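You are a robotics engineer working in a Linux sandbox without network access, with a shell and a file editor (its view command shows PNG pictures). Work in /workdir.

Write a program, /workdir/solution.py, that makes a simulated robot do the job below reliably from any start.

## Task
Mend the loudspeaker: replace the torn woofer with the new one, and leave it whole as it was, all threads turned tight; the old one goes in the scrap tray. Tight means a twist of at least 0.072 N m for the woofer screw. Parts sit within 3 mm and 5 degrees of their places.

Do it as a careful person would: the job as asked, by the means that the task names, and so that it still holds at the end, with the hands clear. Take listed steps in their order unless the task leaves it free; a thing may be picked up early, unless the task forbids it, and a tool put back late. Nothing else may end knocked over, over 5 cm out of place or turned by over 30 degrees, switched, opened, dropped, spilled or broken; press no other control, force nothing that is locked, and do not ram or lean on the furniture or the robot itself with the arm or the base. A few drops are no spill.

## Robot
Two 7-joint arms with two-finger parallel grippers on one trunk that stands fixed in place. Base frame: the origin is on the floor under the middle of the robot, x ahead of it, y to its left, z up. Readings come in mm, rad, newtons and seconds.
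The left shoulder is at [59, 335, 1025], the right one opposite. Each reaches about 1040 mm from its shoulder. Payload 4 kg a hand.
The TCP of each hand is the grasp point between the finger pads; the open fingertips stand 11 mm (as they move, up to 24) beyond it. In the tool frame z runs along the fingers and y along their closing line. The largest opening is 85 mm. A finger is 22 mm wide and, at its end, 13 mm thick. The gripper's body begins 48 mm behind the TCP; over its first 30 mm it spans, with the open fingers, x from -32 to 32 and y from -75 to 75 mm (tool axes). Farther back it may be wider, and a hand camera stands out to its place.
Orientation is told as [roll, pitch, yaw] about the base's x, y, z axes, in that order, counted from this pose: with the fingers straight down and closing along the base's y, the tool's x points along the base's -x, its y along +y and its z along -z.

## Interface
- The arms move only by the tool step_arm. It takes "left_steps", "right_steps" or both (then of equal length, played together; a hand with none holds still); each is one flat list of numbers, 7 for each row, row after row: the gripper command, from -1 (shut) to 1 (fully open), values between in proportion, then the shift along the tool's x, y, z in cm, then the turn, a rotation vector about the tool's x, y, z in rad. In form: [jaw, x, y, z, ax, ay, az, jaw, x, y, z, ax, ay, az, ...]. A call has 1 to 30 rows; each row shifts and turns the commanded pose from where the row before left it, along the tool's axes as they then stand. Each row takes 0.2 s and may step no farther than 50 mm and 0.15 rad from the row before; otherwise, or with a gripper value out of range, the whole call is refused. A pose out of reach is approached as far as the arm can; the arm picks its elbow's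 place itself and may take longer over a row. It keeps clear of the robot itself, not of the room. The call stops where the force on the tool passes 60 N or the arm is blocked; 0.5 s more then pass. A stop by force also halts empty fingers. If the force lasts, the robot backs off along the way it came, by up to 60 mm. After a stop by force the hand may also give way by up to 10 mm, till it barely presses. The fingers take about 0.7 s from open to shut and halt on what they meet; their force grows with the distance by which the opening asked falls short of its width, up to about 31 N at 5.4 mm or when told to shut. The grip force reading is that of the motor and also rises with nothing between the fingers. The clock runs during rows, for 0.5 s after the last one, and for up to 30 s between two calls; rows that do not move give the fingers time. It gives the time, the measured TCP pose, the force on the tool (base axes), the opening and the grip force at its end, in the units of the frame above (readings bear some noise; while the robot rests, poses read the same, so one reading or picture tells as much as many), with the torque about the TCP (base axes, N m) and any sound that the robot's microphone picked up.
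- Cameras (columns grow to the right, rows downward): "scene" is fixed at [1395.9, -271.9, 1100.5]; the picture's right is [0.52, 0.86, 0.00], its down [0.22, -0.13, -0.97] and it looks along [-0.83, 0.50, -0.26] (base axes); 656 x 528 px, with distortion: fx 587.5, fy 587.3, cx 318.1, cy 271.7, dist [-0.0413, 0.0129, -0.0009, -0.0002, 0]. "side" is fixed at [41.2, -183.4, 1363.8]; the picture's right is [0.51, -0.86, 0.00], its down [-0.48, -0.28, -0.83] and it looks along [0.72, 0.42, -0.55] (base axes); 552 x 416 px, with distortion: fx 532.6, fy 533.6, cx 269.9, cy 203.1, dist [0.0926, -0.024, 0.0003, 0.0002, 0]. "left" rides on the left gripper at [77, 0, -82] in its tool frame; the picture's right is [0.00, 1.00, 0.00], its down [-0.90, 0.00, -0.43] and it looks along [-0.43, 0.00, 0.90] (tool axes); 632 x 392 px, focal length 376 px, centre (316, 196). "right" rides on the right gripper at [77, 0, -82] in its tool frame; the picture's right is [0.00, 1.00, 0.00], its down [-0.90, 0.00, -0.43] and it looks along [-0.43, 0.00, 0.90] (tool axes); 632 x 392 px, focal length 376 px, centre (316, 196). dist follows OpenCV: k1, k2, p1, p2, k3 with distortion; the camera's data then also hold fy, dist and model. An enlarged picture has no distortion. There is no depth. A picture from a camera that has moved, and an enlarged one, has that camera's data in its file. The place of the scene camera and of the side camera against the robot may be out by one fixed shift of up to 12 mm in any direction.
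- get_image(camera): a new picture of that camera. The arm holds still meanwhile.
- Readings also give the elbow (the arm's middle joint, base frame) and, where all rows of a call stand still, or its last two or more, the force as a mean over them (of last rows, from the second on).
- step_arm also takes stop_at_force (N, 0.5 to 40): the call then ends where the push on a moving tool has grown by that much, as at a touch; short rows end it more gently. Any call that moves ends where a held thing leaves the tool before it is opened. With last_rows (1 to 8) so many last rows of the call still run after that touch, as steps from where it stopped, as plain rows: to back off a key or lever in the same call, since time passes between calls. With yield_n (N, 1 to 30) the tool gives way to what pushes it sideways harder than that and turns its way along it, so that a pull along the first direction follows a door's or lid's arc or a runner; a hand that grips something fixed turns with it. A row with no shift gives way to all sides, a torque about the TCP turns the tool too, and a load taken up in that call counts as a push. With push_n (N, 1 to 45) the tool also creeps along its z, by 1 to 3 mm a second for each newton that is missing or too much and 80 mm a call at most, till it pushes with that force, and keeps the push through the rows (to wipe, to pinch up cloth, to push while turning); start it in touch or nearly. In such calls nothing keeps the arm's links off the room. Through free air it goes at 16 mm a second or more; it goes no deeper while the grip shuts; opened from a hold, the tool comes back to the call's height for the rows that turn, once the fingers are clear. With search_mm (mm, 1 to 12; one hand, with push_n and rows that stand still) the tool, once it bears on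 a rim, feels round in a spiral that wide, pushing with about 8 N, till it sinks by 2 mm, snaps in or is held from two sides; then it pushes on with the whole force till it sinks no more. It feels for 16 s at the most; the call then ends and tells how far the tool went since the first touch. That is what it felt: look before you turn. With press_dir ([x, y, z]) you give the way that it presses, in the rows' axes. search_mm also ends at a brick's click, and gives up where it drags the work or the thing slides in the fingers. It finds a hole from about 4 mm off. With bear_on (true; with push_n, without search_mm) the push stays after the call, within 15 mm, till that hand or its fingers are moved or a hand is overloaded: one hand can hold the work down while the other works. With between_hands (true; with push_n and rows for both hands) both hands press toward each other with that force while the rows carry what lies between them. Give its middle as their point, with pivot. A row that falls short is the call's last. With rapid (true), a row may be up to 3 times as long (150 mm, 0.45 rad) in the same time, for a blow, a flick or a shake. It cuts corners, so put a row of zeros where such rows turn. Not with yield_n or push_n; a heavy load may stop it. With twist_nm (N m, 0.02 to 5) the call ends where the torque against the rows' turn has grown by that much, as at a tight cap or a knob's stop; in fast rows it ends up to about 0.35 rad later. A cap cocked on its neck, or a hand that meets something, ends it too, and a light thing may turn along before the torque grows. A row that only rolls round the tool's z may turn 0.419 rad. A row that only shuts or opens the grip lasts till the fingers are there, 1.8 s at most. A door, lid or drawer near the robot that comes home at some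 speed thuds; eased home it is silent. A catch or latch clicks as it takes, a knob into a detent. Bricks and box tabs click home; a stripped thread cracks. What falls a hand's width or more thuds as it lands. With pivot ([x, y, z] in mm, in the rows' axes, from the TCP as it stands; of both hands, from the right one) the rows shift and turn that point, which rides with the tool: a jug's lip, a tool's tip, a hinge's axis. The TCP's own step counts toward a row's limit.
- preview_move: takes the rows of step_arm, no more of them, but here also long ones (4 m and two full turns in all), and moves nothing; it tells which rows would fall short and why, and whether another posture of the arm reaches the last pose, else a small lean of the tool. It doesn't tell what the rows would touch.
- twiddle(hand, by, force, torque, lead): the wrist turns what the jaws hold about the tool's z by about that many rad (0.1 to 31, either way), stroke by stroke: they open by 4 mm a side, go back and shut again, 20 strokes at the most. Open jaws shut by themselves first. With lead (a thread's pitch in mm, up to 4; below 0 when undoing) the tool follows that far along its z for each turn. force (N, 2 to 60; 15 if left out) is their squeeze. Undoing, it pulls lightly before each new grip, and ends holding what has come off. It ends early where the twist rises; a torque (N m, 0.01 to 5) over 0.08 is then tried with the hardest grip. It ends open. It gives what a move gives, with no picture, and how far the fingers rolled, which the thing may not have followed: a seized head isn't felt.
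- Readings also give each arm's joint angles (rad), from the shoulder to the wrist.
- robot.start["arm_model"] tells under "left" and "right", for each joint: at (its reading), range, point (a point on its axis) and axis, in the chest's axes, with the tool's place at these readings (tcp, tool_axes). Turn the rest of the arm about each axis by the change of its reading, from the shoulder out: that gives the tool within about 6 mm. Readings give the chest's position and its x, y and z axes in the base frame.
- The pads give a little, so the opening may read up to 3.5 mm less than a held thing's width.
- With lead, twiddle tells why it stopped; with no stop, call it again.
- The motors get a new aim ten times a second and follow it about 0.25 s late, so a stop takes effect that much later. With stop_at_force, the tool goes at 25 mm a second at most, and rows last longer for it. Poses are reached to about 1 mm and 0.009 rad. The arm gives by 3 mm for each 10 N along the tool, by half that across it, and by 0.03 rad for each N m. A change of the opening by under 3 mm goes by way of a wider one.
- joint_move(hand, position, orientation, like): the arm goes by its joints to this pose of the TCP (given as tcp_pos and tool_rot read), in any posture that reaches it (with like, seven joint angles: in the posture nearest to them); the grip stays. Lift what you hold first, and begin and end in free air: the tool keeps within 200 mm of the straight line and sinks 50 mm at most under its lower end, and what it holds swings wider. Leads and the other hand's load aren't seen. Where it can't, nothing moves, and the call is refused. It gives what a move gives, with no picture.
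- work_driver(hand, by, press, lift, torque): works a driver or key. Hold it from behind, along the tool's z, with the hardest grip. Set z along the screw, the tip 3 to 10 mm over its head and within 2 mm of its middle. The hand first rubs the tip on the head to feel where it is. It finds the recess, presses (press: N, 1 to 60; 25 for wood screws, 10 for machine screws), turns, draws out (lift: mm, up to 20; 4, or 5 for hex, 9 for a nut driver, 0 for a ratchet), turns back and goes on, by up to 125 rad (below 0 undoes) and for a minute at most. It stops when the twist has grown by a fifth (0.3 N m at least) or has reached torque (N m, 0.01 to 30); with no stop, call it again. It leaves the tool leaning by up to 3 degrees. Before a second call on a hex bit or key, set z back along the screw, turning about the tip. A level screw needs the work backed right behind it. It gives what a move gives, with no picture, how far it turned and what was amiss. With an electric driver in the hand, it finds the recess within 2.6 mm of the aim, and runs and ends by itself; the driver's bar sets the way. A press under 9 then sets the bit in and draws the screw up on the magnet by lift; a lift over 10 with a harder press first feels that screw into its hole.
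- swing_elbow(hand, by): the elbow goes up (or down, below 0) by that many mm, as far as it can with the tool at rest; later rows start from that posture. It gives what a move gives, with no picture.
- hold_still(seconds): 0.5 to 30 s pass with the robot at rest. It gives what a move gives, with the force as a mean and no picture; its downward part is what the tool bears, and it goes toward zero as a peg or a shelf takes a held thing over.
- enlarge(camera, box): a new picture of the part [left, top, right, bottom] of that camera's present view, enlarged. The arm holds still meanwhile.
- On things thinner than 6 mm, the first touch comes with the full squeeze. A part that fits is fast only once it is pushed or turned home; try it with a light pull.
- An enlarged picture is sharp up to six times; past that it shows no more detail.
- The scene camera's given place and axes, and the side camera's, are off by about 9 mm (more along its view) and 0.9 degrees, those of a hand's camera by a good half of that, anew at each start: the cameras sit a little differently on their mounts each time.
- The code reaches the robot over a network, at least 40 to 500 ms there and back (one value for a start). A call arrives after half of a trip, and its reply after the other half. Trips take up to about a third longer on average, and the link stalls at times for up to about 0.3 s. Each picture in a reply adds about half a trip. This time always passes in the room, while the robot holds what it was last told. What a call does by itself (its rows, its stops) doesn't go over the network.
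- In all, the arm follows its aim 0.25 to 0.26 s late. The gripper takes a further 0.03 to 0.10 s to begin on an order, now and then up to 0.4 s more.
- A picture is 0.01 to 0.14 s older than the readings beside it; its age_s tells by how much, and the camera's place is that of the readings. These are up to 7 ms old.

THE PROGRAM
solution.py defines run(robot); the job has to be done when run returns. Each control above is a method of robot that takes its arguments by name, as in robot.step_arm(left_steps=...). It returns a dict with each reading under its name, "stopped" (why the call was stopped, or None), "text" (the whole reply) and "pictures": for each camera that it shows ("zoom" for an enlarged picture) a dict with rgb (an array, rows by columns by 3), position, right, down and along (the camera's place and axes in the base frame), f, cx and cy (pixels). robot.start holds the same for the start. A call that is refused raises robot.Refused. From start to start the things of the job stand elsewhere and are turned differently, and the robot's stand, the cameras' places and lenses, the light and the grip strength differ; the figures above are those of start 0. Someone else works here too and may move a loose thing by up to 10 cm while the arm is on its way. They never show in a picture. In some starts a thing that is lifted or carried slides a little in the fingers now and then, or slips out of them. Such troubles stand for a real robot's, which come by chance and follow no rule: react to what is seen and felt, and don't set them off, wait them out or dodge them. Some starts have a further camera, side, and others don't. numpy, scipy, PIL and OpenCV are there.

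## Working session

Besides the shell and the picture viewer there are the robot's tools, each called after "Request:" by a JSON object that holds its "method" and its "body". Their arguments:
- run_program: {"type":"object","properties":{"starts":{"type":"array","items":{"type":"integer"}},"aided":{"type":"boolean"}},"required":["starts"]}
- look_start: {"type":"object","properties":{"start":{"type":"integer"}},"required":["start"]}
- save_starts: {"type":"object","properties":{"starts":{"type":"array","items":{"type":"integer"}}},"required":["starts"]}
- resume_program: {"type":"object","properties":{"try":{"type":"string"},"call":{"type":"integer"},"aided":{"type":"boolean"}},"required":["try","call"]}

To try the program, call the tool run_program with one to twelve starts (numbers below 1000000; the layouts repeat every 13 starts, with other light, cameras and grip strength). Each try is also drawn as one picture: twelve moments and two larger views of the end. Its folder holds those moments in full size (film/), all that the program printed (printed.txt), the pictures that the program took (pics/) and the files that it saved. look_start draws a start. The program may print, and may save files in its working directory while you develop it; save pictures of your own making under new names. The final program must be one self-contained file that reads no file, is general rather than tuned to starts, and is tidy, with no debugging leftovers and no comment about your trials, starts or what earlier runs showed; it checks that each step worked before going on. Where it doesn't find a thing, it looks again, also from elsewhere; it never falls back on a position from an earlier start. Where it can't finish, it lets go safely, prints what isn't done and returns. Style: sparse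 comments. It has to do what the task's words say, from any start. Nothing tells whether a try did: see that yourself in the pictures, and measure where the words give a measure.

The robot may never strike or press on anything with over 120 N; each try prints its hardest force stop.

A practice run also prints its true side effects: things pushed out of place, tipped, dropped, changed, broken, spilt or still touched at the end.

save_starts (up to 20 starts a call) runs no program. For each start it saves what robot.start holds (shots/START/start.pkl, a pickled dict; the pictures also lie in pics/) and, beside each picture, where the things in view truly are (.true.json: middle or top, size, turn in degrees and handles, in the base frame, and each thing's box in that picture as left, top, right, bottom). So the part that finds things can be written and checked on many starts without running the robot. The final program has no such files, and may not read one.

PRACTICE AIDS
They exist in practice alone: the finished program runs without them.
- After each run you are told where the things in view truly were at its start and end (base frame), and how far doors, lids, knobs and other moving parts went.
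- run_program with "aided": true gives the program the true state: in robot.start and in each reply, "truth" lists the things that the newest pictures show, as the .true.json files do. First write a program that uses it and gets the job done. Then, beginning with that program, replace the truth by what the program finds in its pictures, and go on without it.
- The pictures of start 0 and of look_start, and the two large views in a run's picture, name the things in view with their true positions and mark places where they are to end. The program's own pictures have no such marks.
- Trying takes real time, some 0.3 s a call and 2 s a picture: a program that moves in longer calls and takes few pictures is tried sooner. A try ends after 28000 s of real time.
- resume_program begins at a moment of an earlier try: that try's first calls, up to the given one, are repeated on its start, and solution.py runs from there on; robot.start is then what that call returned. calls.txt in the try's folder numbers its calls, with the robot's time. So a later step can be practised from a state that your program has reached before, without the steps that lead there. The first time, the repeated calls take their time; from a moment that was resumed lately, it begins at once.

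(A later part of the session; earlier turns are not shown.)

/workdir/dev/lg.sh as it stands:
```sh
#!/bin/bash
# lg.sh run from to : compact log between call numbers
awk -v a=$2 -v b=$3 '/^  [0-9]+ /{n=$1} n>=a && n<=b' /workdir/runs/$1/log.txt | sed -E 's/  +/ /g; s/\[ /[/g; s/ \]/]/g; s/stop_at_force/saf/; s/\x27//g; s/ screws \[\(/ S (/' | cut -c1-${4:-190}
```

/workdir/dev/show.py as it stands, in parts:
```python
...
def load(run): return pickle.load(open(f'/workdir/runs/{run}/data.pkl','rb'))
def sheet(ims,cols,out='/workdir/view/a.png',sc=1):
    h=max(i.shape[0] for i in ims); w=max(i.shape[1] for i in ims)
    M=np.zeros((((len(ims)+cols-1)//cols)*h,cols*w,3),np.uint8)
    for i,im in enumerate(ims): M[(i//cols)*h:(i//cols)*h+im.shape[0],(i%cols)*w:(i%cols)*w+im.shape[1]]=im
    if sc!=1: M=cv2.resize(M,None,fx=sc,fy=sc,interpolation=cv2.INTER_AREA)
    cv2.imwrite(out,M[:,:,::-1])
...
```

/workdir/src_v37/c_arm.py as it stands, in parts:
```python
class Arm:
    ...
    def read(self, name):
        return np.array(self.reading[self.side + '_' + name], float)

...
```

Request:
{"method": "run_program", "body": {"starts": [0,1,2,3,5,6,10,11,12,17,20,22], "aided": true}}

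```text
start 0: the program ran to its end; ended at 428 s after 255 calls; force stops 0; side effects: none; picture: runs/038_start0/film.png
truly, at the start (base frame, mm): spare loudspeaker middle [666.0, 184.0, 806.0], turned 2.0 degrees; new woofer middle [462.0, 99.0, 773.0], turned -99.0 degrees; woofer screw middle [630.0, 104.0, 867.0], turned 2.0 degrees; woofer screw middle [627.0, 182.0, 867.0], turned 2.0 degrees; woofer screw middle [708.0, 106.0, 867.0], turned 2.0 degrees; woofer screw middle [705.0, 184.0, 867.0], turned 2.0 degrees; torn woofer middle [667.0, 144.0, 853.0], turned 2.0 degrees; scrap tray top [885.0, 125.0, 744.0], turned 0.0 degrees; electric cross screwdriver middle [426.0, 289.0, 899.0], turned -8.0 degrees; cross screwdriver middle [509.0, 276.0, 841.0], turned -8.0 degrees; way bar (green end pushed in: it drives in; red: o middle [427.0, 293.0, 848.0], slid to -5.0 (shut -5.0, open 5.0); electric cross screwdriver shaft middle [426.0, 288.0, 795.0], turned to -0.0 degrees (shut 0.0, open 360.0); tool block middle [468.0, 282.0, 775.0], turned -8.0 degrees
truly, at the end (base frame, mm): spare loudspeaker middle [667.0, 184.0, 806.0], turned 2.0 degrees; new woofer middle [531.0, 167.0, 784.0], turned -93.0 degrees; woofer screw middle [608.0, 227.0, 878.0], turned 133.0 degrees; woofer screw middle [609.0, 278.0, 878.0], turned 82.0 degrees; woofer screw middle [720.0, 233.0, 878.0], turned 11.0 degrees; woofer screw middle [717.0, 281.0, 878.0], turned 165.0 degrees; torn woofer middle [668.0, 147.0, 856.0], turned -3.0 degrees; scrap tray top [885.0, 125.0, 744.0], turned 0.0 degrees; cross screwdriver middle [508.0, 276.0, 841.0], turned -8.0 degrees; way bar (green end pushed in: it drives in; red: o middle [568.0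, 164.0, 826.0], slid to -5.0 (shut -5.0, open 5.0); electric cross screwdriver middle [565.0, 215.0, 827.0], turned -175.0 degrees; electric cross screwdriver shaft middle [568.0, 112.0, 816.0], turned to 24906.8 degrees (shut 0.0, open 360.0); tool block middle [468.0, 283.0, 775.0], turned -8.0 degrees
truly, parts that move: way bar (green end pushed in: it drives in; red: o slides from -5 (shut) to 5 (open) mm: -5 at the start, -5 to -5 on the way, -5 at the end; electric cross screwdriver shaft turns from 0 (shut) to 360 (open) degrees: -0 at the start, -0 to 24906.8 on the way, 24906.8 at the end

start 1: the program ran to its end; ended at 376 s after 242 calls; force stops 0; side effects: none; picture: runs/038_start1/film.png
truly, at the start (base frame, mm): spare loudspeaker middle [634.0, 93.0, 806.0], turned 2.0 degrees; new woofer middle [437.0, -4.0, 773.0], turned 90.0 degrees; woofer screw middle [597.0, 13.0, 867.0], turned 2.0 degrees; woofer screw middle [595.0, 91.0, 867.0], turned 2.0 degrees; woofer screw middle [675.0, 15.0, 867.0], turned 2.0 degrees; woofer screw middle [673.0, 93.0, 867.0], turned 2.0 degrees; torn woofer middle [635.0, 53.0, 853.0], turned 2.0 degrees; scrap tray top [835.0, 25.0, 744.0], turned 0.0 degrees; cross screwdriver middle [445.0, 238.0, 841.0], turned 5.0 degrees; electric cross screwdriver middle [362.0, 232.0, 899.0], turned 5.0 degrees; way bar (green end pushed in: it drives in; red: o middle [361.0, 237.0, 848.0], slid to -5.0 (shut -5.0, open 5.0); electric cross screwdriver shaft middle [362.0, 231.0, 795.0], turned to -0.0 degrees (shut 0.0, open 360.0); tool block middle [404.0, 235.0, 775.0], turned 5.0 degrees; leaflet middle [816.0, 370.0, 873.0], turned -6.0 degrees
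truly, at the end (base frame, mm): spare loudspeaker middle [635.0, 93.0, 806.0], turned 2.0 degrees; new woofer middle [422.0, 121.0, 781.0], turned 93.0 degrees; woofer screw middle [579.0, 138.0, 878.0], turned 92.0 degrees; woofer screw middle [578.0, 187.0, 878.0], turned 140.0 degrees; woofer screw middle [689.0, 140.0, 878.0], turned -54.0 degrees; woofer screw middle [689.0, 189.0, 878.0], turned 152.0 degrees; torn woofer middle [838.0, 24.0, 777.0], turned 5.0 degrees; scrap tray top [835.0, 25.0, 744.0], turned 0.0 degrees; cross screwdriver middle [444.0, 240.0, 841.0], turned 5.0 degrees; electric cross screwdriver middle [513.0, 130.0, 761.0], turned -89.0 degrees; way bar (green end pushed in: it drives in; red: o middle [531.0, 82.0, 761.0], slid to -5.0 (shut -5.0, open 5.0); electric cross screwdriver shaft middle [539.0, 29.0, 761.0], turned to 15771.5 degrees (shut 0.0, open 360.0); tool block middle [403.0, 235.0, 775.0], turned 5.0 degrees; leaflet middle [816.0, 370.0, 873.0], turned -6.0 degrees
truly, parts that move: way bar (green end pushed in: it drives in; red: o slides from -5 (shut) to 5 (open) mm: -5 at the start, -5 to -5 on the way, -5 at the end; electric cross screwdriver shaft turns from 0 (shut) to 360 (open) degrees: -0 at the start, -0.2 to 15771.8 on the way, 15771.5 at the end

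start 2: the program ran to its end; ended at 524 s after 317 calls; force stops 0; side effects: woofer torn was dropped, not set down; picture: runs/038_start2/film.png
truly, at the start (base frame, mm): spare loudspeaker middle [627.0, 62.0, 806.0], turned 3.0 degrees; new woofer middle [450.0, 13.0, 773.0], turned 150.0 degrees; woofer screw middle [593.0, -19.0, 867.0], turned 3.0 degrees; woofer screw middle [589.0, 58.0, 867.0], turned 3.0 degrees; woofer screw middle [671.0, -15.0, 867.0], turned 3.0 degrees; woofer screw middle [666.0, 63.0, 867.0], turned 3.0 degrees; torn woofer middle [630.0, 22.0, 853.0], turned 3.0 degrees; scrap tray top [835.0, 25.0, 744.0], turned 0.0 degrees; electric cross screwdriver middle [353.0, 166.0, 899.0], turned 34.0 degrees; cross screwdriver middle [423.0, 211.0, 841.0], turned 34.0 degrees; way bar (green end pushed in: it drives in; red: o middle [350.0, 169.0, 848.0], slid to -5.0 (shut -5.0, open 5.0); electric cross screwdriver shaft middle [353.0, 165.0, 795.0], turned to -0.0 degrees (shut 0.0, open 360.0); tool block middle [388.0, 188.0, 775.0], turned 34.0 degrees
truly, at the end (base frame, mm): spare loudspeaker middle [625.0, 82.0, 806.0], turned 73.0 degrees; new woofer middle [346.0, 27.0, 781.0], turned 153.0 degrees; woofer screw middle [582.0, 47.0, 873.0], turned 84.0 degrees; woofer screw middle [521.0, 67.0, 873.0], turned 66.0 degrees; woofer screw middle [603.0, 144.0, 873.0], turned 67.0 degrees; woofer screw middle [568.0, 250.0, 743.0], turned -10.0 degrees; torn woofer middle [893.0, -2.0, 785.0], turned 3.0 degrees; scrap tray top [853.0, 18.0, 744.0], turned -2.0 degrees; electric cross screwdriver middle [352.0, 168.0, 899.0], turned 34.0 degrees; way bar (green end pushed in: it drives in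; red: o middle [350.0, 171.0, 848.0], slid to -5.0 (shut -5.0, open 5.0); cross screwdriver middle [422.0, 211.0, 841.0], turned 34.0 degrees; electric cross screwdriver shaft middle [353.0, 165.0, 795.0], turned to 16853.7 degrees (shut 0.0, open 360.0); tool block middle [388.0, 188.0, 775.0], turned 34.0 degrees
truly, parts that move: way bar (green end pushed in: it drives in; red: o slides from -5 (shut) to 5 (open) mm: -5 at the start, -5 to -5 on the way, -5 at the end; electric cross screwdriver shaft turns from 0 (shut) to 360 (open) degrees: -0 at the start, -0 to 16853.8 on the way, 16853.7 at the end

start 3: the program ran to its end; ended at 402 s after 254 calls; force stops 0; side effects: speaker tools power on the floor; woofer torn was dropped, not set down; picture: runs/038_start3/film.png
truly, at the start (base frame, mm): spare loudspeaker middle [682.0, 142.0, 806.0], turned 0.0 degrees; new woofer middle [503.0, 65.0, 773.0], turned -152.0 degrees; woofer screw middle [643.0, 63.0, 867.0], turned 0.0 degrees; woofer screw middle [643.0, 141.0, 867.0], turned 0.0 degrees; woofer screw middle [721.0, 63.0, 867.0], turned 0.0 degrees; woofer screw middle [721.0, 141.0, 867.0], turned 0.0 degrees; torn woofer middle [682.0, 102.0, 853.0], turned 0.0 degrees; scrap tray top [885.0, 75.0, 744.0], turned 0.0 degrees; electric cross screwdriver middle [439.0, 231.0, 899.0], turned 22.0 degrees; way bar (green end pushed in: it drives in; red: o middle [438.0, 236.0, 848.0], slid to -5.0 (shut -5.0, open 5.0); cross screwdriver middle [517.0, 261.0, 841.0], turned 22.0 degrees; tool block middle [479.0, 246.0, 775.0], turned 22.0 degrees
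truly, at the end (base frame, mm): spare loudspeaker middle [685.0, 142.0, 806.0], turned 1.0 degrees; new woofer middle [568.0, 1.0, 781.0], turned 152.0 degrees; woofer screw middle [636.0, 183.0, 873.0], turned 53.0 degrees; woofer screw middle [628.0, 239.0, 878.0], turned 74.0 degrees; woofer screw middle [738.0, 189.0, 878.0], turned 41.0 degrees; woofer screw middle [738.0, 239.0, 878.0], turned -179.0 degrees; torn woofer middle [930.0, 66.0, 777.0], turned -179.0 degrees; scrap tray top [891.0, 71.0, 744.0], turned 1.0 degrees; cross screwdriver middle [517.0, 261.0, 841.0], turned 22.0 degrees; scrap tray middle [891.0, 71.0, 755.0], turned 1.0 degrees; tool block middle [479.0, 246.0, 775.0], turned 22.0 degrees
truly, parts that move: way bar (green end pushed in: it drives in; red: o slides from -5 (shut) to 5 (open) mm: -5 at the start, -5 to -5 on the way, -5 at the end; electric cross screwdriver shaft turns from 0 (shut) to 360 (open) degrees: -0 at the start, -0.3 to 18851.6 on the way, 18850.9 at the end

start 5: the program ran to its end; ended at 418 s after 237 calls; force stops 0; side effects: woofer new on the floor; speaker tools power on the floor; picture: runs/038_start5/film.png
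truly, at the start (base frame, mm): spare loudspeaker middle [567.0, -24.0, 806.0], turned -2.0 degrees; new woofer middle [325.0, -67.0, 773.0], turned -56.0 degrees; woofer screw middle [526.0, -102.0, 867.0], turned -2.0 degrees; woofer screw middle [528.0, -24.0, 867.0], turned -2.0 degrees; woofer screw middle [604.0, -105.0, 867.0], turned -2.0 degrees; woofer screw middle [606.0, -27.0, 867.0], turned -2.0 degrees; torn woofer middle [566.0, -64.0, 853.0], turned -2.0 degrees; scrap tray top [785.0, -75.0, 744.0], turned 0.0 degrees; electric cross screwdriver middle [302.0, 128.0, 899.0], turned -22.0 degrees; cross screwdriver middle [379.0, 96.0, 841.0], turned -22.0 degrees; way bar (green end pushed in: it drives in; red: o middle [304.0, 133.0, 848.0], slid to -5.0 (shut -5.0, open 5.0); electric cross screwdriver shaft middle [302.0, 128.0, 795.0], turned to -0.0 degrees (shut 0.0, open 360.0); tool block middle [341.0, 112.0, 775.0], turned -22.0 degrees; leaflet middle [692.0, 236.0, 873.0], turned -7.0 degrees
truly, at the end (base frame, mm): spare loudspeaker middle [529.0, -23.0, 806.0], turned 5.0 degrees; new woofer middle [632.0, -532.0, 33.0], turned -87.0 degrees; woofer screw middle [373.0, -40.0, 743.0], turned 115.0 degrees; woofer screw middle [485.0, 80.0, 873.0], turned 119.0 degrees; woofer screw middle [645.0, 32.0, 743.0], turned -71.0 degrees; woofer screw middle [640.0, 57.0, 743.0], turned -6.0 degrees; torn woofer middle [533.0, -62.0, 853.0], turned 5.0 degrees; scrap tray top [785.0, -75.0, 744.0], turned 0.0 degrees; cross screwdriver middle [381.0, 94.0, 841.0], turned -22.0 degrees; tool block middle [341.0, 112.0, 775.0], turned -22.0 degrees; scrap tray middle [785.0, -75.0, 755.0], turned 0.0 degrees
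truly, parts that move: way bar (green end pushed in: it drives in; red: o slides from -5 (shut) to 5 (open) mm: -5 at the start, -5 to -5 on the way, -5 at the end; electric cross screwdriver shaft turns from 0 (shut) to 360 (open) degrees: -0 at the start, -0 to 20178.8 on the way, 20178.8 at the end

start 6: the program ran to its end; ended at 404 s after 226 calls; force stops 0; side effects: speaker tools power on the floor; woofer torn was dropped, not set down; picture: runs/038_start6/film.png
truly, at the start (base frame, mm): spare loudspeaker middle [639.0, 80.0, 806.0], turned 0.0 degrees; new woofer middle [441.0, 21.0, 773.0], turned -177.0 degrees; woofer screw middle [600.0, 1.0, 867.0], turned 0.0 degrees; woofer screw middle [600.0, 79.0, 867.0], turned 0.0 degrees; woofer screw middle [678.0, 1.0, 867.0], turned 0.0 degrees; woofer screw middle [678.0, 79.0, 867.0], turned 0.0 degrees; torn woofer middle [639.0, 40.0, 853.0], turned 0.0 degrees; scrap tray top [835.0, 25.0, 744.0], turned 0.0 degrees; electric cross screwdriver middle [379.0, 214.0, 899.0], turned -16.0 degrees; cross screwdriver middle [459.0, 191.0, 841.0], turned -16.0 degrees; way bar (green end pushed in: it drives in; red: o middle [380.0, 219.0, 848.0], slid to -5.0 (shut -5.0, open 5.0); electric cross screwdriver shaft middle [378.0, 214.0, 795.0], turned to -0.0 degrees (shut 0.0, open 360.0); tool block middle [419.0, 202.0, 775.0], turned -16.0 degrees; leaflet middle [731.0, 419.0, 873.0], turned -9.0 degrees
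truly, at the end (base frame, mm): spare loudspeaker middle [640.0, 80.0, 806.0], turned 0.0 degrees; new woofer middle [440.0, 104.0, 781.0], turned 156.0 degrees; woofer screw middle [586.0, 126.0, 878.0], turned -55.0 degrees; woofer screw middle [586.0, 175.0, 878.0], turned 134.0 degrees; woofer screw middle [695.0, 125.0, 878.0], turned 18.0 degrees; woofer screw middle [694.0, 176.0, 878.0], turned -151.0 degrees; torn woofer middle [640.0, 40.0, 856.0], turned -6.0 degrees; scrap tray top [835.0, 25.0, 744.0], turned 0.0 degrees; cross screwdriver middle [460.0, 191.0, 841.0], turned -16.0 degrees; tool block middle [419.0, 202.0, 775.0], turned -16.0 degrees
truly, parts that move: way bar (green end pushed in: it drives in; red: o slides from -5 (shut) to 5 (open) mm: -5 at the start, -5 to -5 on the way, -5 at the end; electric cross screwdriver shaft turns from 0 (shut) to 360 (open) degrees: -0 at the start, -0 to 16410.9 on the way, 16410.5 at the end

start 10: the program ran to its end; ended at 421 s after 221 calls; force stops 0; side effects: woofer torn was dropped, not set down; picture: runs/038_start10/film.png
truly, at the start (base frame, mm): spare loudspeaker middle [634.0, 25.0, 806.0], turned 10.0 degrees; new woofer middle [376.0, -28.0, 773.0], turned -70.0 degrees; woofer screw middle [610.0, -60.0, 867.0], turned 10.0 degrees; woofer screw middle [596.0, 17.0, 867.0], turned 10.0 degrees; woofer screw middle [673.0, 31.0, 867.0], turned 10.0 degrees; torn woofer middle [641.0, -15.0, 853.0], turned 10.0 degrees; scrap tray top [835.0, -25.0, 744.0], turned 0.0 degrees; electric cross screwdriver middle [379.0, 178.0, 899.0], turned -16.0 degrees; cross screwdriver middle [459.0, 154.0, 841.0], turned -16.0 degrees; tool block middle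 [419.0, 166.0, 775.0], turned -16.0 degrees
truly, at the end (base frame, mm): spare loudspeaker middle [635.0, 25.0, 806.0], turned 10.0 degrees; new woofer middle [318.0, -18.0, 773.0], turned -15.0 degrees; woofer screw middle [574.0, 61.0, 878.0], turned -77.0 degrees; torn woofer middle [863.0, -55.0, 787.0], turned 25.0 degrees; scrap tray top [835.0, -26.0, 744.0], turned 0.0 degrees; cross screwdriver middle [461.0, 157.0, 841.0], turned -17.0 degrees; tool block middle [419.0, 168.0, 775.0], turned -17.0 degrees; way bar (green end pushed in: it drives in; red: o middle [435.0, 68.0, 766.0], slid to 5.0 (shut -5.0, open 5.0); electric cross screwdriver shaft middle [388.0, 93.0, 761.0], turned to 17060.8 degrees (shut 0.0, open 360.0); electric cross screwdriver middle [480.0, 44.0, 761.0], turned -118.0 degrees
truly, parts that move: way bar (green end pushed in: it drives in; red: o slides from -5 (shut) to 5 (open) mm: -5 at the start, -5 to 5 on the way, 5 at the end; electric cross screwdriver shaft turns from 0 (shut) to 360 (open) degrees: -0 at the start, -0 to 17061.3 on the way, 17060.8 at the end

start 11: the program crashed; ended at 104 s after 67 calls; force stops 0; side effects: speaker tools power is still touched; picture: runs/038_start11/film.png
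truly, at the start (base frame, mm): spare loudspeaker middle [646.0, 46.0, 806.0], turned 6.0 degrees; new woofer middle [379.0, -31.0, 773.0], turned 40.0 degrees; woofer screw middle [615.0, -36.0, 867.0], turned 6.0 degrees; woofer screw middle [607.0, 41.0, 867.0], turned 6.0 degrees; woofer screw middle [693.0, -28.0, 867.0], turned 6.0 degrees; woofer screw middle [685.0, 49.0, 867.0], turned 6.0 degrees; torn woofer middle [650.0, 6.0, 853.0], turned 6.0 degrees; scrap tray top [835.0, 25.0, 744.0], turned 0.0 degrees; cross screwdriver middle [426.0, 144.0, 841.0], turned 25.0 degrees; electric cross screwdriver middle [350.0, 110.0, 899.0], turned 25.0 degrees; way bar (green end pushed in: it drives in; red: o middle [348.0, 114.0, 848.0], slid to -5.0 (shut -5.0, open 5.0); tool block middle [389.0, 127.0, 775.0], turned 25.0 degrees; electric cross screwdriver shaft middle [351.0, 109.0, 795.0], turned to -0.0 degrees (shut 0.0, open 360.0); leaflet middle [728.0, 390.0, 873.0], turned -17.0 degrees
truly, at the end (base frame, mm): spare loudspeaker middle [646.0, 46.0, 806.0], turned 6.0 degrees; new woofer middle [379.0, -31.0, 773.0], turned 40.0 degrees; woofer screw middle [615.0, -37.0, 867.0], turned 6.0 degrees; woofer screw middle [607.0, 41.0, 872.0], turned 63.0 degrees; woofer screw middle [693.0, -28.0, 872.0], turned 83.0 degrees; woofer screw middle [685.0, 49.0, 867.0], turned 6.0 degrees; torn woofer middle [650.0, 6.0, 853.0], turned 6.0 degrees; scrap tray top [835.0, 25.0, 744.0], turned 0.0 degrees; electric cross screwdriver middle [690.0, -27.0, 1042.0], turned -176.0 degrees; way bar (green end pushed in: it drives in; red: o middle [691.0, -33.0, 992.0], slid to -5.0 (shut -5.0, open 5.0); electric cross screwdriver shaft middle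 [691.0, -28.0, 939.0], turned to 7728.8 degrees (shut 0.0, open 360.0); scrap tray middle [835.0, 25.0, 755.0], turned 0.0 degrees; cross screwdriver middle [428.0, 146.0, 841.0], turned 25.0 degrees; screw stand middle [859.0, 157.0, 746.0], turned 2.0 degrees
truly, parts that move: way bar (green end pushed in: it drives in; red: o slides from -5 (shut) to 5 (open) mm: -5 at the start, -5 to -5 on the way, -5 at the end; electric cross screwdriver shaft turns from 0 (shut) to 360 (open) degrees: -0 at the start, -0.2 to 7728.8 on the way, 7728.8 at the end
Traceback (most recent call last):
  File "solution.py", line 1098, in run
    try: _run(Spy(robot))
         ~~~~^^^^^^^^^^^^
  File "solution.py", line 1115, in _r
    j.find_bearings(); j.undo_screws(); j.take_out_screws()
                       ~~~~~~~~~~~~~^^
  File "solution.py", line 958, in undo_screws
    self.drive_screws(False, self.undo)
    ~~~~~~~~~~~~~~~~~^^^^^^^^^^^^^^^^^^
  File "solution.py", line 952, in drive_screws
    drive(corner)
    ~~~~~^^^^^^^^
  File "solution.py", line 723, in undo
    self.draw_bit()
    ~~~~~~~~~~~~~^^
  File "solution.py", line 711, in draw_bit
    self.hand.go((position, rot(unwind * UP) @ R), (position, None), (position + 30 * UP, None), step=7.5)
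    ~~~~~~~~~~~~^^^^^^^^^^^^^^^^^^^^^^^^^^^^^^^^^^^^^^^^^^^^^^^^^^^^^^^^^^^^^^^^^^^^^^^^^^^^^^^^^^^^^^^^^^
  File "solution.py", line 324, in go
    raise Trouble(f'the {self.side} arm did not get there: {stopped}')
<run_path>.Trouble: the left arm did not get there: out of reach

start 12: the program ran to its end; ended at 436 s after 238 calls; force stops 0; side effects: speaker tools power on the floor; woofer torn was dropped, not set down; picture: runs/038_start12/film.png
truly, at the start (base frame, mm): spare loudspeaker middle [646.0, 226.0, 806.0], turned -5.0 degrees; new woofer middle [409.0, 104.0, 773.0], turned -173.0 degrees; woofer screw middle [600.0, 151.0, 867.0], turned -5.0 degrees; woofer screw middle [607.0, 228.0, 867.0], turned -5.0 degrees; woofer screw middle [677.0, 144.0, 867.0], turned -5.0 degrees; woofer screw middle [684.0, 221.0, 867.0], turned -5.0 degrees; torn woofer middle [642.0, 186.0, 853.0], turned -5.0 degrees; scrap tray top [835.0, 125.0, 744.0], turned 0.0 degrees; electric cross screwdriver middle [353.0, 263.0, 899.0], turned 15.0 degrees; cross screwdriver middle [434.0, 284.0, 841.0], turned 15.0 degrees; way bar (green end pushed in: it drives in; red: o middle [352.0, 268.0, 848.0], slid to -5.0 (shut -5.0, open 5.0); electric cross screwdriver shaft middle [353.0, 263.0, 795.0], turned to -0.0 degrees (shut 0.0, open 360.0); tool block middle [394.0, 273.0, 775.0], turned 15.0 degrees
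truly, at the end (base frame, mm): spare loudspeaker middle [646.0, 226.0, 806.0], turned -5.0 degrees; new woofer middle [642.0, 186.0, 856.0], turned -158.0 degrees; woofer screw middle [595.0, 276.0, 878.0], turned -104.0 degrees; woofer screw middle [600.0, 327.0, 878.0], turned -5.0 degrees; woofer screw middle [704.0, 266.0, 878.0], turned -32.0 degrees; woofer screw middle [710.0, 317.0, 878.0], turned -15.0 degrees; torn woofer middle [809.0, 116.0, 777.0], turned 1.0 degrees; scrap tray top [834.0, 125.0, 744.0], turned 0.0 degrees; cross screwdriver middle [433.0, 285.0, 841.0], turned 15.0 degrees; scrap tray middle [834.0, 125.0, 755.0], turned 0.0 degrees; tool block middle [394.0, 274.0, 775.0], turned 15.0 degrees
truly, parts that move: way bar (green end pushed in: it drives in; red: o slides from -5 (shut) to 5 (open) mm: -5 at the start, -5 to -5 on the way, -5 at the end; electric cross screwdriver shaft turns from 0 (shut) to 360 (open) degrees: -0 at the start, -0.1 to 17171.6 on the way, 17171.6 at the end

start 17: the program ran to its end; ended at 405 s after 240 calls; force stops 0; side effects: speaker tools power on the floor; woofer torn was dropped, not set down; picture: runs/038_start17/film.png
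truly, at the start (base frame, mm): spare loudspeaker middle [633.0, 41.0, 806.0], turned -9.0 degrees; new woofer middle [409.0, -37.0, 773.0], turned -136.0 degrees; woofer screw middle [581.0, -30.0, 867.0], turned -9.0 degrees; woofer screw middle [594.0, 47.0, 867.0], turned -9.0 degrees; woofer screw middle [658.0, -43.0, 867.0], turned -9.0 degrees; woofer screw middle [671.0, 34.0, 867.0], turned -9.0 degrees; torn woofer middle [626.0, 2.0, 853.0], turned -9.0 degrees; scrap tray top [835.0, -25.0, 744.0], turned 0.0 degrees; electric cross screwdriver middle [380.0, 166.0, 899.0], turned -2.0 degrees; cross screwdriver middle [463.0, 162.0, 841.0], turned -2.0 degrees; way bar (green end pushed in: it drives in; red: o middle [380.0, 171.0, 848.0], slid to -5.0 (shut -5.0, open 5.0); electric cross screwdriver shaft middle [380.0, 165.0, 795.0], turned to -0.0 degrees (shut 0.0, open 360.0); tool block middle [422.0, 163.0, 775.0], turned -2.0 degrees
truly, at the end (base frame, mm): spare loudspeaker middle [633.0, 41.0, 806.0], turned -9.0 degrees; new woofer middle [625.0, 0.0, 856.0], turned -102.0 degrees; woofer screw middle [587.0, 96.0, 878.0], turned -77.0 degrees; woofer screw middle [595.0, 145.0, 878.0], turned 156.0 degrees; woofer screw middle [694.0, 78.0, 878.0], turned 118.0 degrees; woofer screw middle [703.0, 126.0, 878.0], turned 110.0 degrees; torn woofer middle [874.0, 29.0, 785.0], turned 11.0 degrees; scrap tray top [842.0, 9.0, 744.0], turned -4.0 degrees; cross screwdriver middle [463.0, 162.0, 841.0], turned -2.0 degrees; tool block middle [422.0, 163.0, 775.0], turned -2.0 degrees; scrap tray middle [842.0, 9.0, 755.0], turned -4.0 degrees; screw stand middle [809.0, 112.0, 746.0], turned -4.0 degrees
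truly, parts that move: way bar (green end pushed in: it drives in; red: o slides from -5 (shut) to 5 (open) mm: -5 at the start, -5 to -5 on the way, -5 at the end; electric cross screwdriver shaft turns from 0 (shut) to 360 (open) degrees: -0 at the start, -0.2 to 16525 on the way, 16525 at the end

start 20: the program ran to its end; ended at 413 s after 236 calls; force stops 0; side effects: none; picture: runs/038_start20/film.png
truly, at the start (base frame, mm): spare loudspeaker middle [628.0, 111.0, 806.0], turned -5.0 degrees; new woofer middle [397.0, 51.0, 773.0], turned -85.0 degrees; woofer screw middle [583.0, 35.0, 867.0], turned -5.0 degrees; woofer screw middle [589.0, 113.0, 867.0], turned -5.0 degrees; woofer screw middle [660.0, 29.0, 867.0], turned -5.0 degrees; woofer screw middle [667.0, 107.0, 867.0], turned -5.0 degrees; torn woofer middle [625.0, 71.0, 853.0], turned -5.0 degrees; scrap tray top [835.0, 75.0, 744.0], turned 0.0 degrees; electric cross screwdriver middle [362.0, 248.0, 899.0], turned -14.0 degrees; cross screwdriver middle [443.0, 227.0, 841.0], turned -14.0 degrees; way bar (green end pushed in: it drives in; red: o middle [363.0, 252.0, 848.0], slid to -5.0 (shut -5.0, open 5.0); electric cross screwdriver shaft middle [362.0, 247.0, 795.0], turned to -0.0 degrees (shut 0.0, open 360.0); tool block middle [403.0, 237.0, 775.0], turned -14.0 degrees; leaflet middle [762.0, 408.0, 873.0], turned -7.0 degrees
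truly, at the end (base frame, mm): spare loudspeaker middle [628.0, 111.0, 806.0], turned -5.0 degrees; new woofer middle [464.0, -14.0, 773.0], turned -39.0 degrees; woofer screw middle [578.0, 160.0, 878.0], turned -110.0 degrees; woofer screw middle [583.0, 210.0, 878.0], turned -61.0 degrees; woofer screw middle [686.0, 151.0, 878.0], turned 70.0 degrees; woofer screw middle [690.0, 202.0, 878.0], turned 87.0 degrees; torn woofer middle [550.0, 69.0, 914.0], turned -165.0 degrees; scrap tray top [835.0, 75.0, 744.0], turned 0.0 degrees; electric cross screwdriver shaft middle [531.0, 104.0, 857.0], turned to 16702.3 degrees (shut 0.0, open 360.0); cross screwdriver middle [443.0, 227.0, 841.0], turned -14.0 degrees; way bar (green end pushed in: it drives in; red: o middle [493.0, 92.0, 821.0], slid to -5.0 (shut -5.0, open 5.0); electric cross screwdriver middle [451.0, 80.0, 795.0], turned 107.0 degrees; tool block middle [403.0, 237.0, 775.0], turned -14.0 degrees; leaflet middle [762.0, 408.0, 873.0], turned -7.0 degrees; screw stand middle [837.0, 228.0, 746.0], turned -7.0 degrees; scrap tray middle [835.0, 75.0, 755.0], turned 0.0 degrees
truly, parts that move: way bar (green end pushed in: it drives in; red: o slides from -5 (shut) to 5 (open) mm: -5 at the start, -5 to -5 on the way, -5 at the end; electric cross screwdriver shaft turns from 0 (shut) to 360 (open) degrees: -0 at the start, -0 to 16702.3 on the way, 16702.3 at the end

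start 22: the program ran to its end; ended at 364 s after 223 calls; force stops 0; side effects: woofer torn was dropped, not set down; picture: runs/038_start22/film.png
truly, at the start (base frame, mm): spare loudspeaker middle [640.0, 227.0, 806.0], turned -5.0 degrees; new woofer middle [401.0, 87.0, 773.0], turned 69.0 degrees; woofer screw middle [594.0, 151.0, 867.0], turned -5.0 degrees; woofer screw middle [601.0, 229.0, 867.0], turned -5.0 degrees; woofer screw middle [672.0, 144.0, 867.0], turned -5.0 degrees; woofer screw middle [679.0, 222.0, 867.0], turned -5.0 degrees; torn woofer middle [637.0, 187.0, 853.0], turned -5.0 degrees; scrap tray top [835.0, 125.0, 744.0], turned 0.0 degrees; electric cross screwdriver middle [346.0, 206.0, 899.0], turned -1.0 degrees; cross screwdriver middle [429.0, 204.0, 841.0], turned -1.0 degrees; way bar (green end pushed in: it drives in; red: o middle [345.0, 211.0, 848.0], slid to -5.0 (shut -5.0, open 5.0); electric cross screwdriver shaft middle [345.0, 205.0, 795.0], turned to -0.0 degrees (shut 0.0, open 360.0); tool block middle [388.0, 204.0, 775.0], turned -1.0 degrees; leaflet middle [672.0, 508.0, 873.0], turned 11.0 degrees
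truly, at the end (base frame, mm): spare loudspeaker middle [641.0, 227.0, 806.0], turned -5.0 degrees; new woofer middle [451.0, 119.0, 773.0], turned 91.0 degrees; woofer screw middle [590.0, 278.0, 878.0], turned -136.0 degrees; woofer screw middle [594.0, 327.0, 878.0], turned 57.0 degrees; woofer screw middle [699.0, 267.0, 878.0], turned -3.0 degrees; woofer screw middle [703.0, 316.0, 878.0], turned 32.0 degrees; torn woofer middle [837.0, 132.0, 777.0], turned 1.0 degrees; scrap tray top [835.0, 125.0, 744.0], turned 0.0 degrees; cross screwdriver middle [430.0, 204.0, 841.0], turned -5.0 degrees; tool block middle [387.0, 206.0, 775.0], turned -1.0 degrees; electric cross screwdriver middle [569.0, 396.0, 767.0], turned 112.0 degrees; way bar (green end pushed in: it drives in; red: o middle [616.0, 415.0, 766.0], slid to -4.7 (shut -5.0, open 5.0); electric cross screwdriver shaft middle [664.0, 435.0, 776.0], turned to 16134.4 degrees (shut 0.0, open 360.0)
truly, parts that move: way bar (green end pushed in: it drives in; red: o slides from -5 (shut) to 5 (open) mm: -5 at the start, -5 to -4.7 on the way, -4.7 at the end; electric cross screwdriver shaft turns from 0 (shut) to 360 (open) degrees: -0 at the start, -0 to 16134.4 on the way, 16134.4 at the end
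```

```bash
cd /workdir && dev/lg.sh 038_start11 44 70 230; grep -h -o '"left_joint angles[^]]*]' runs/038_start11/calls.txt | tail -2; tail -3 runs/038_start11/calls.txt | cut -c1-600
```

```text
 44 68 undo/seat_bit l 30 [591.3 42. 1101.8] F [0.4 0.1 -3.8] Tz -0.03 w 42.1 j 1.06 2.01 
 45 69 undo/seat_bit l 5 [610.4 41.6 1084.6] F [0.8 -0.3 -3.8] Tz -0.02 w 42.1 j 1.13 2.28 
 46 get_image undo/seat_bit
# free PANEL [619.62 41.45 886.84] sup 1.00
# driver [72.11 0.88 184.53] [-0.36 -0. -0.93] err [-0.38 -0.55 -0.16]
# settle BOX [649.74 6.07 869.99] 6.1 sup 0.53
 47 70 undo/seat_bit l 2 [608.5 40. 1077.3] F [-0.5 0.2 -3.7] Tz -0.04 w 42.1 j 1.08 2.31 
# put miss [0.77 0.01 0.2]
 48 72 undo/seat_bit l 7 {push_n: 3} [608.2 40.5 1070.2] F [-0.7 -0.2 -0.4] Tz -0.02 w 42.1 j 1.10 2.31 
# tip [0.32 0.09 2.1]
 49 77 undo l 20 {push_n: 13} [608.2 40.7 1075.] F [-0.9 0. 10.2] Tz -0.03 w 42.1 j 1.10 2.31 
# tip [1.33 0.29 6.89]
 50 79 undo l 6 {push_n: 13} [608.2 40.8 1075.] F [-1.4 0.4 11.2] Tz -0.04 w 42.1 j 1.10 2.31 
# tip [1.35 0.39 6.89]
 51 81 undo/draw_bit l 7 [609. 39.7 1096.] F [0.2 0.4 -3.5] Tz -0.02 w 42.1 j 1.02 2.33 
 52 83 undo/seat_bit l 6 [693.3 -27.3 1084.6] F [-0.3 0.4 -2.6] Tz 0.0 w 42.1 j 0.28 2.48 
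 53 get_image undo/seat_bit
# free PANEL [690.35 -27.72 887.13] sup 1.00
# driver [72.97 0.96 184.07] [-0.36 -0. -0.93] err [-0.65 -0.72 0.13]
# settle BOX [650.08 5.77 869.99] 6.1 sup 0.26
 54 84 undo/seat_bit l 2 [694.1 -29.4 1077.7] F [-0.6 -0.2 -2.5] Tz 0.0 w 42.1 j 0.35 2.46 
 55 85 undo/seat_bit l 2 [694.3 -29.3 1077.3] F [-0.9 0. -4.2] Tz 0.0 w 42.1 j 0.35 2.46 
 56 86 undo/seat_bit l 2 [694.3 -29.3 1077.5] F [0.7 1. -3.5] Tz 0.03 w 42.1 j 0.35 2.46 
# put miss [-0.13 -1.27 0.51]
 57 88 undo/seat_bit l 7 {push_n: 3} [693.7 -28.4 1074.7] F [0. 0.2 1.2] Tz 0.0 w 42.1 j 0.39 2.45 
# tip [-0.77 -0.29 6.71]
 58 89 undo/seat_bit l 3 [693.8 -28.5 1084.3] F [-0.7 0.3 -2.6] Tz -0.02 w 42.1 j 0.29 2.48 
 59 get_image undo/seat_bit
# free PANEL [701.46 -28.22 880.7] sup 1.00
# driver [66.7 0.15 192.67] [-0.31 -0. -0.95] err [-0.54 -0.22 -0.3]
# settle BOX [649.72 5.78 869.99] 6.1 sup 0.26
 60 91 undo/seat_bit l 2 [695.3 -27.4 1082.7] F [-0.1 -0.1 -2.9] Tz -0.03 w 42.1 j 0.04 2.52 
 61 92 undo/seat_bit l 2 [694.9 -27.7 1082.4] F [-0.5 1.7 -3.4] Tz 0.02 w 42.1 j 0.06 2.53 
 62 93 undo/seat_bit l 2 [695.3 -27.2 1081.7] F [0.2 0.1 -3.1] Tz 0.06 w 42.1 j 0.06 2.53 
# put miss [0.76 -0.52 -1.16]
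 63 95 undo/seat_bit l 7 {push_n: 3} [693.5 -26.9 1076.6] F [-0.2 1.2 1.4] Tz 0.02 w 42.1 j 0.16 2.51 
# tip [-0.45 0.57 2.74]
 64 99 undo l 20 {push_n: 13} [693.6 -26.6 1080.4] F [-0.3 0.4 9.2] Tz -0.01 w 42.1 j 0.21 2.50 
# tip [1.49 -0.15 6.54]
 65 101 undo l 6 {push_n: 13} [693.3 -26.5 1080.4] F [0.2 0.4 9.8] Tz -0.03 w 42.1 j 0.22 2.50 
# tip [1.2 -0.02 6.54]
 66 103 undo/draw_bit l 7 [694.3 -26.8 1086.4] F [-0.8 -0.7 -3.4] Tz 0.0 w 42.1 j 0.02 2.54 !! [left hand out of reach, approached as far as the arm can: row 5 (row 5: joint 4 at its end (1 is at the shoulder); short by 7.0 mm and
 67 104 undo/draw_bit l 5 [692.1 -26.5 1093.1] F [-0.3 -0.4 -3.7] Tz -0.04 w 42.1 j 0.02 2.54 !! [left hand out of reach, approached as far as the arm can: row 2 (row 2: joint 4 at its end (1 is at the shoulder); short by 7.0 mm a
Traceback (most recent call last):
 File "solution.py", line 1098, in run
 try: _run(Spy(robot))
 ~~~~^^^^^^^^^^^^
 File "solution.py", line 1115, in _r
 j.find_bearings(); j.undo_screws(); j.take_out_screws()
 ~~~~~~~~~~~~~^^
 File "solution.py", line 958, in undo_screws
 self.drive_screws(False, self.undo)
 ~~~~~~~~~~~~~~~~~^^^^^^^^^^^^^^^^^^
 File "solution.py", line 952, in drive_screws
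 drive(corner)
 ~~~~~^^^^^^^^
 File "solution.py", line 723, in undo
 self.draw_bit()
 ~~~~~~~~~~~~~^^
 File "solution.py", line 711, in draw_bit
 self.hand.go((position, rot(unwind * UP) @ R), (position, None), (position + 30 * UP, None), step=7.5)
 ~~~~~~~~~~~~^^^^^^^^^^^^^^^^^^^^^^^^^^^^^^^^^^^^^^^^^^^^^^^^^^^^^^^^^^^^^^^^^^^^^^^^^^^^^^^^^^^^^^^^^^
 File "solution.py", line 324, in go
 raise Trouble(fthe {self.side} arm did not get there: {stopped})
<run_path>.Trouble: the left arm did not get there: out of reach

65 101.0 s step_arm
66 102.8 s step_arm
67 103.8 s step_arm
```

```bash
cd /workdir && for s in 0 1 2 3 5 6 10 12 17 20 22; do echo == $s; grep -h "#PLAN\|#AT\|#TRUE\|#TROUBLE" runs/038_start$s/log.txt | awk '/#PLAN/{p=$2; printf "%s\n", $0; next} /#AT|#TROUBLE/{print; next} (p~/scrap/ && /torn/) || (p~/fit/ && /new woofer/) || (p~/undo/ && /screwdriver \{/)' | sed -E "s/'woofer': \[\], //; s/([0-9]\.[0-9])[0-9]+/\1/g; s/'//g; s/  +/ /g; s/electric cross screw//" | tr '\n' ' ' | sed 's/#PLAN/\n/g' | cut -c1-200; echo; done
```

```text
== 0

 scrap_old_woofer {woofer: [96.0]} #AT [709. 144.3 978.2] #TRUE torn woofer {centre: [667.0, 147.0, 856.0], yaw: -3.0, tilt: 0, n: 190} 
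 fit_new_woofer {woofer: [236.3]} #AT [570.6 126.1 978.5] #TRUE new woofer {centre: [526.0, 190.0, 781.0], yaw: -118.0, tilt: 68, n: 209} 
 undo_screws {driver: [690.2]} #TROUBLE a screw did not come undone 

== 1

 scrap_old_woofer {woofer: [324.7]} #AT [807.4 36.6 889.8] #TRUE torn woofer {centre: [838.0, 24.0, 777.0], yaw: 5.0, tilt: 0, n: 200} 
 fit_new_woofer {woofer: [113.1]} #AT [432.8 -0.3 977.8] #TRUE new woofer {centre: [428.0, 120.0, 781.0], yaw: 92.0, tilt: 68, n: 221} 
 undo_screws {driver: [372.1]} #AT [ 526.1 107.9 1101.9] #TRUE driver {centre: [513.0, 130.0, 761.0], yaw: -89.0, tilt: 90, n: 242} 

== 2

 scrap_old_woofer {woofer: [235.8]} #AT [809.1 35.6 976.6] #TRUE torn woofer {centre: [890.0, -3.0, 785.0], yaw: 5.0, tilt: 68, n: 192} 
 fit_new_woofer {woofer: [133.1]} #AT [469.6 17.8 977.7] #TRUE new woofer {centre: [346.0, 27.0, 781.0], yaw: 153.0, tilt: 68, n: 211} 
 undo_screws {driver: [424.5]} #TROUBLE the bit did not go into a screw 

== 3

 scrap_old_woofer {woofer: [153.4]} #AT [786.6 94.1 976.6] #TRUE torn woofer {centre: [930.0, 66.0, 777.0], yaw: -179.0, tilt: 161, n: 197} 
 fit_new_woofer {woofer: [202.8]} #AT [586.2 86.2 979.1] #TRUE new woofer {centre: [574.0, 2.0, 781.0], yaw: 165.0, tilt: 68, n: 218} 
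 undo_screws {driver: [677.6]} #AT [ 628.7 -10.9 1112.1] #TRUE driver {centre: [645.0, 142.0, 1041.0], yaw: -164.0, tilt: 0, n: 247} 

== 5

 scrap_old_woofer {woofer: [48.6]} #AT [559.6 -58.4 954.6] #TRUE torn woofer {centre: [566.0, -68.0, 855.0], yaw: -1.0, tilt: 2, n: 186} 
 fit_new_woofer {woofer: [161.5]} #AT [ 372.5 -105.9 977.6] #TRUE new woofer {centre: [632.0, -532.0, 33.0], yaw: -87.0, tilt: 161, n: 209} 
 undo_screws {driver: [661.5]} #AT [ 478.9 -157.4 1114. ] #TRUE driver {centre: [527.0, -23.0, 1050.0], yaw: 177.0, tilt: 1, n: 230} 

== 6

 scrap_old_woofer {woofer: [99.5]} #AT [697.7 38.9 974.1] #TRUE torn woofer {centre: [640.0, 40.0, 856.0], yaw: -6.0, tilt: 0, n: 187} 
 fit_new_woofer {woofer: [186.4]} #AT [510.9 29.4 978. ] #TRUE new woofer {centre: [440.0, 104.0, 781.0], yaw: 156.0, tilt: 68, n: 208} 
 undo_screws {driver: [90.0]} #AT [ 374.5 219.5 1036.1] #TRUE driver {centre: [377.0, 218.0, 937.0], yaw: -16.0, tilt: 2, n: 219} 

== 10

 scrap_old_woofer {woofer: [298.4]} #AT [809.1 -13.1 886.9] #TRUE torn woofer {centre: [863.0, -55.0, 787.0], yaw: 25.0, tilt: 52, n: 182} 
 fit_new_woofer {woofer: [135.7]} #AT [395.1 -24.8 976.5] #TRUE new woofer {centre: [318.0, -18.0, 773.0], yaw: -15.0, tilt: 0, n: 202} 
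 undo_screws {driver: [188.7]} #AT [ 383.3 85.6 1035.3] #TRUE driver {centre: [480.0, 44.0, 761.0], yaw: -118.0, tilt: 90, n: 221} 

== 12

 scrap_old_woofer {woofer: [293.9]} #AT [807.5 132. 908.9] #TRUE torn woofer {centre: [809.0, 116.0, 777.0], yaw: 1.0, tilt: 0, n: 183} 
 fit_new_woofer {woofer: [351.8]} #AT [637.6 187.7 978.5] #TRUE new woofer {centre: [642.0, 186.0, 856.0], yaw: -158.0, tilt: 0, n: 204} 
 undo_screws {driver: [694.8]} #AT [ 609.6 62.9 1110.9] #TRUE driver {centre: [607.0, 230.0, 1042.0], yaw: -156.0, tilt: 0, n: 231} 

== 17

 scrap_old_woofer {woofer: [235.7]} #AT [809. -14.8 976.7] #TRUE torn woofer {centre: [874.0, 29.0, 785.0], yaw: 11.0, tilt: 68, n: 181} 
 fit_new_woofer {woofer: [342.0]} #AT [620.2 3.2 977.6] #TRUE new woofer {centre: [581.0, -8.0, 903.0], yaw: -109.0, tilt: 7, n: 202} 
 undo_screws {driver: [641.7]} #AT [ 560.8 -66.2 1111.2] #TRUE driver {centre: [594.0, 47.0, 1042.0], yaw: -174.0, tilt: 0, n: 233} 

== 20

 scrap_old_woofer {woofer: [96.8]} #AT [687.5 78.2 974.5] #TRUE torn woofer {centre: [623.0, 72.0, 856.0], yaw: -4.0, tilt: 0, n: 189} 
 fit_new_woofer {woofer: [153.5]} #AT [436.2 56.9 978.3] #TRUE new woofer {centre: [464.0, -14.0, 773.0], yaw: -39.0, tilt: 0, n: 209} 
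 undo_screws {driver: [501.2]} #AT [ 587.6 112.9 1084.1] #TRUE driver {centre: [451.0, 80.0, 795.0], yaw: 107.0, tilt: 127, n: 236} 

== 22

 scrap_old_woofer {woofer: [282.1]} #AT [806.4 133.1 932.5] #TRUE torn woofer {centre: [837.0, 132.0, 777.0], yaw: 1.0, tilt: 0, n: 182} 
 fit_new_woofer {woofer: [214.6]} #AT [481.6 124. 976.7] #TRUE new woofer {centre: [452.0, 120.0, 773.0], yaw: 91.0, tilt: 0, n: 203} 
 undo_screws {driver: [345.6]} #AT [ 473. 165.2 1101.9] #TRUE driver {centre: [569.0, 396.0, 767.0], yaw: 112.0, tilt: 95, n: 223} 
```

```bash
cd /workdir && cat dev/show.py | head -40; python - <<'E'
exec(open('/workdir/dev/v.py').read())
ims=[]
for s,k in ((0,3),(1,3),(2,0),(6,3)):
    L=[e for e in load('038_start%d'%s) if e['tag']=='survey']
    ims+= [e['pic']['rgb'] for e in L[k:k+3]]
sheet(ims,3)
E
for d in runs/037*; do awk -v d=$d '/^  [0-9]+ [0-9]+ .* l /{for(i=1;i<=NF;i++) if($i=="j"){v=$(i+1); if(m==""||v<m){m=v;t=$3}}} END{print d,m,t}' $d/log.txt; done
```

```text
import pickle,sys,cv2,numpy as np
def load(run): return pickle.load(open(f'/workdir/runs/{run}/data.pkl','rb'))
def sheet(ims,cols,out='/workdir/view/a.png',sc=1):
    h=max(i.shape[0] for i in ims); w=max(i.shape[1] for i in ims)
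    M=np.zeros((((len(ims)+cols-1)//cols)*h,cols*w,3),np.uint8)
    for i,im in enumerate(ims): M[(i//cols)*h:(i//cols)*h+im.shape[0],(i%cols)*w:(i%cols)*w+im.shape[1]]=im
    if sc!=1: M=cv2.resize(M,None,fx=sc,fy=sc,interpolation=cv2.INTER_AREA)
    cv2.imwrite(out,M[:,:,::-1])
if __name__=='__main__':
    ims=[]
    for run in sys.argv[1].split(','):
        L=load(run)
        for tag in sys.argv[2].split(','):
            ims+= [e['pic']['rgb'] for e in L if e['tag']==tag][:1]
    sheet(ims,int(sys.argv[3]),sc=float(sys.argv[4]) if len(sys.argv)>4 else 1)
runs/037_start113 0.89 scrap_old_woofer/carry
runs/037_start114 0.32 tighten/seat_bit
runs/037_start115 0.44 undo/draw_bit
runs/037_start116 0.89 scrap_old_woofer/carry
runs/037_start117 0.52 scrap_old_woofer/carry
runs/037_start118 0.66 scrap_old_woofer/carry
runs/037_start119 0.67 undo/draw_bit
runs/037_start120 0.34 scrap_old_woofer/carry
runs/037_start121 0.51 scrap_old_woofer/carry
runs/037_start122 0.56 undo/draw_bit
runs/037_start123 0.52 undo/draw_bit
runs/037_start124 0.80 scrap_old_woofer/carryTraceback (most recent call last):
  File "<stdin>", line 6, in <module>
  File "/workdir/dev/show.py", line 4, in sheet
    h=max(i.shape[0] for i in ims); w=max(i.shape[1] for i in ims)
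ValueError: max() iterable argument is empty
```

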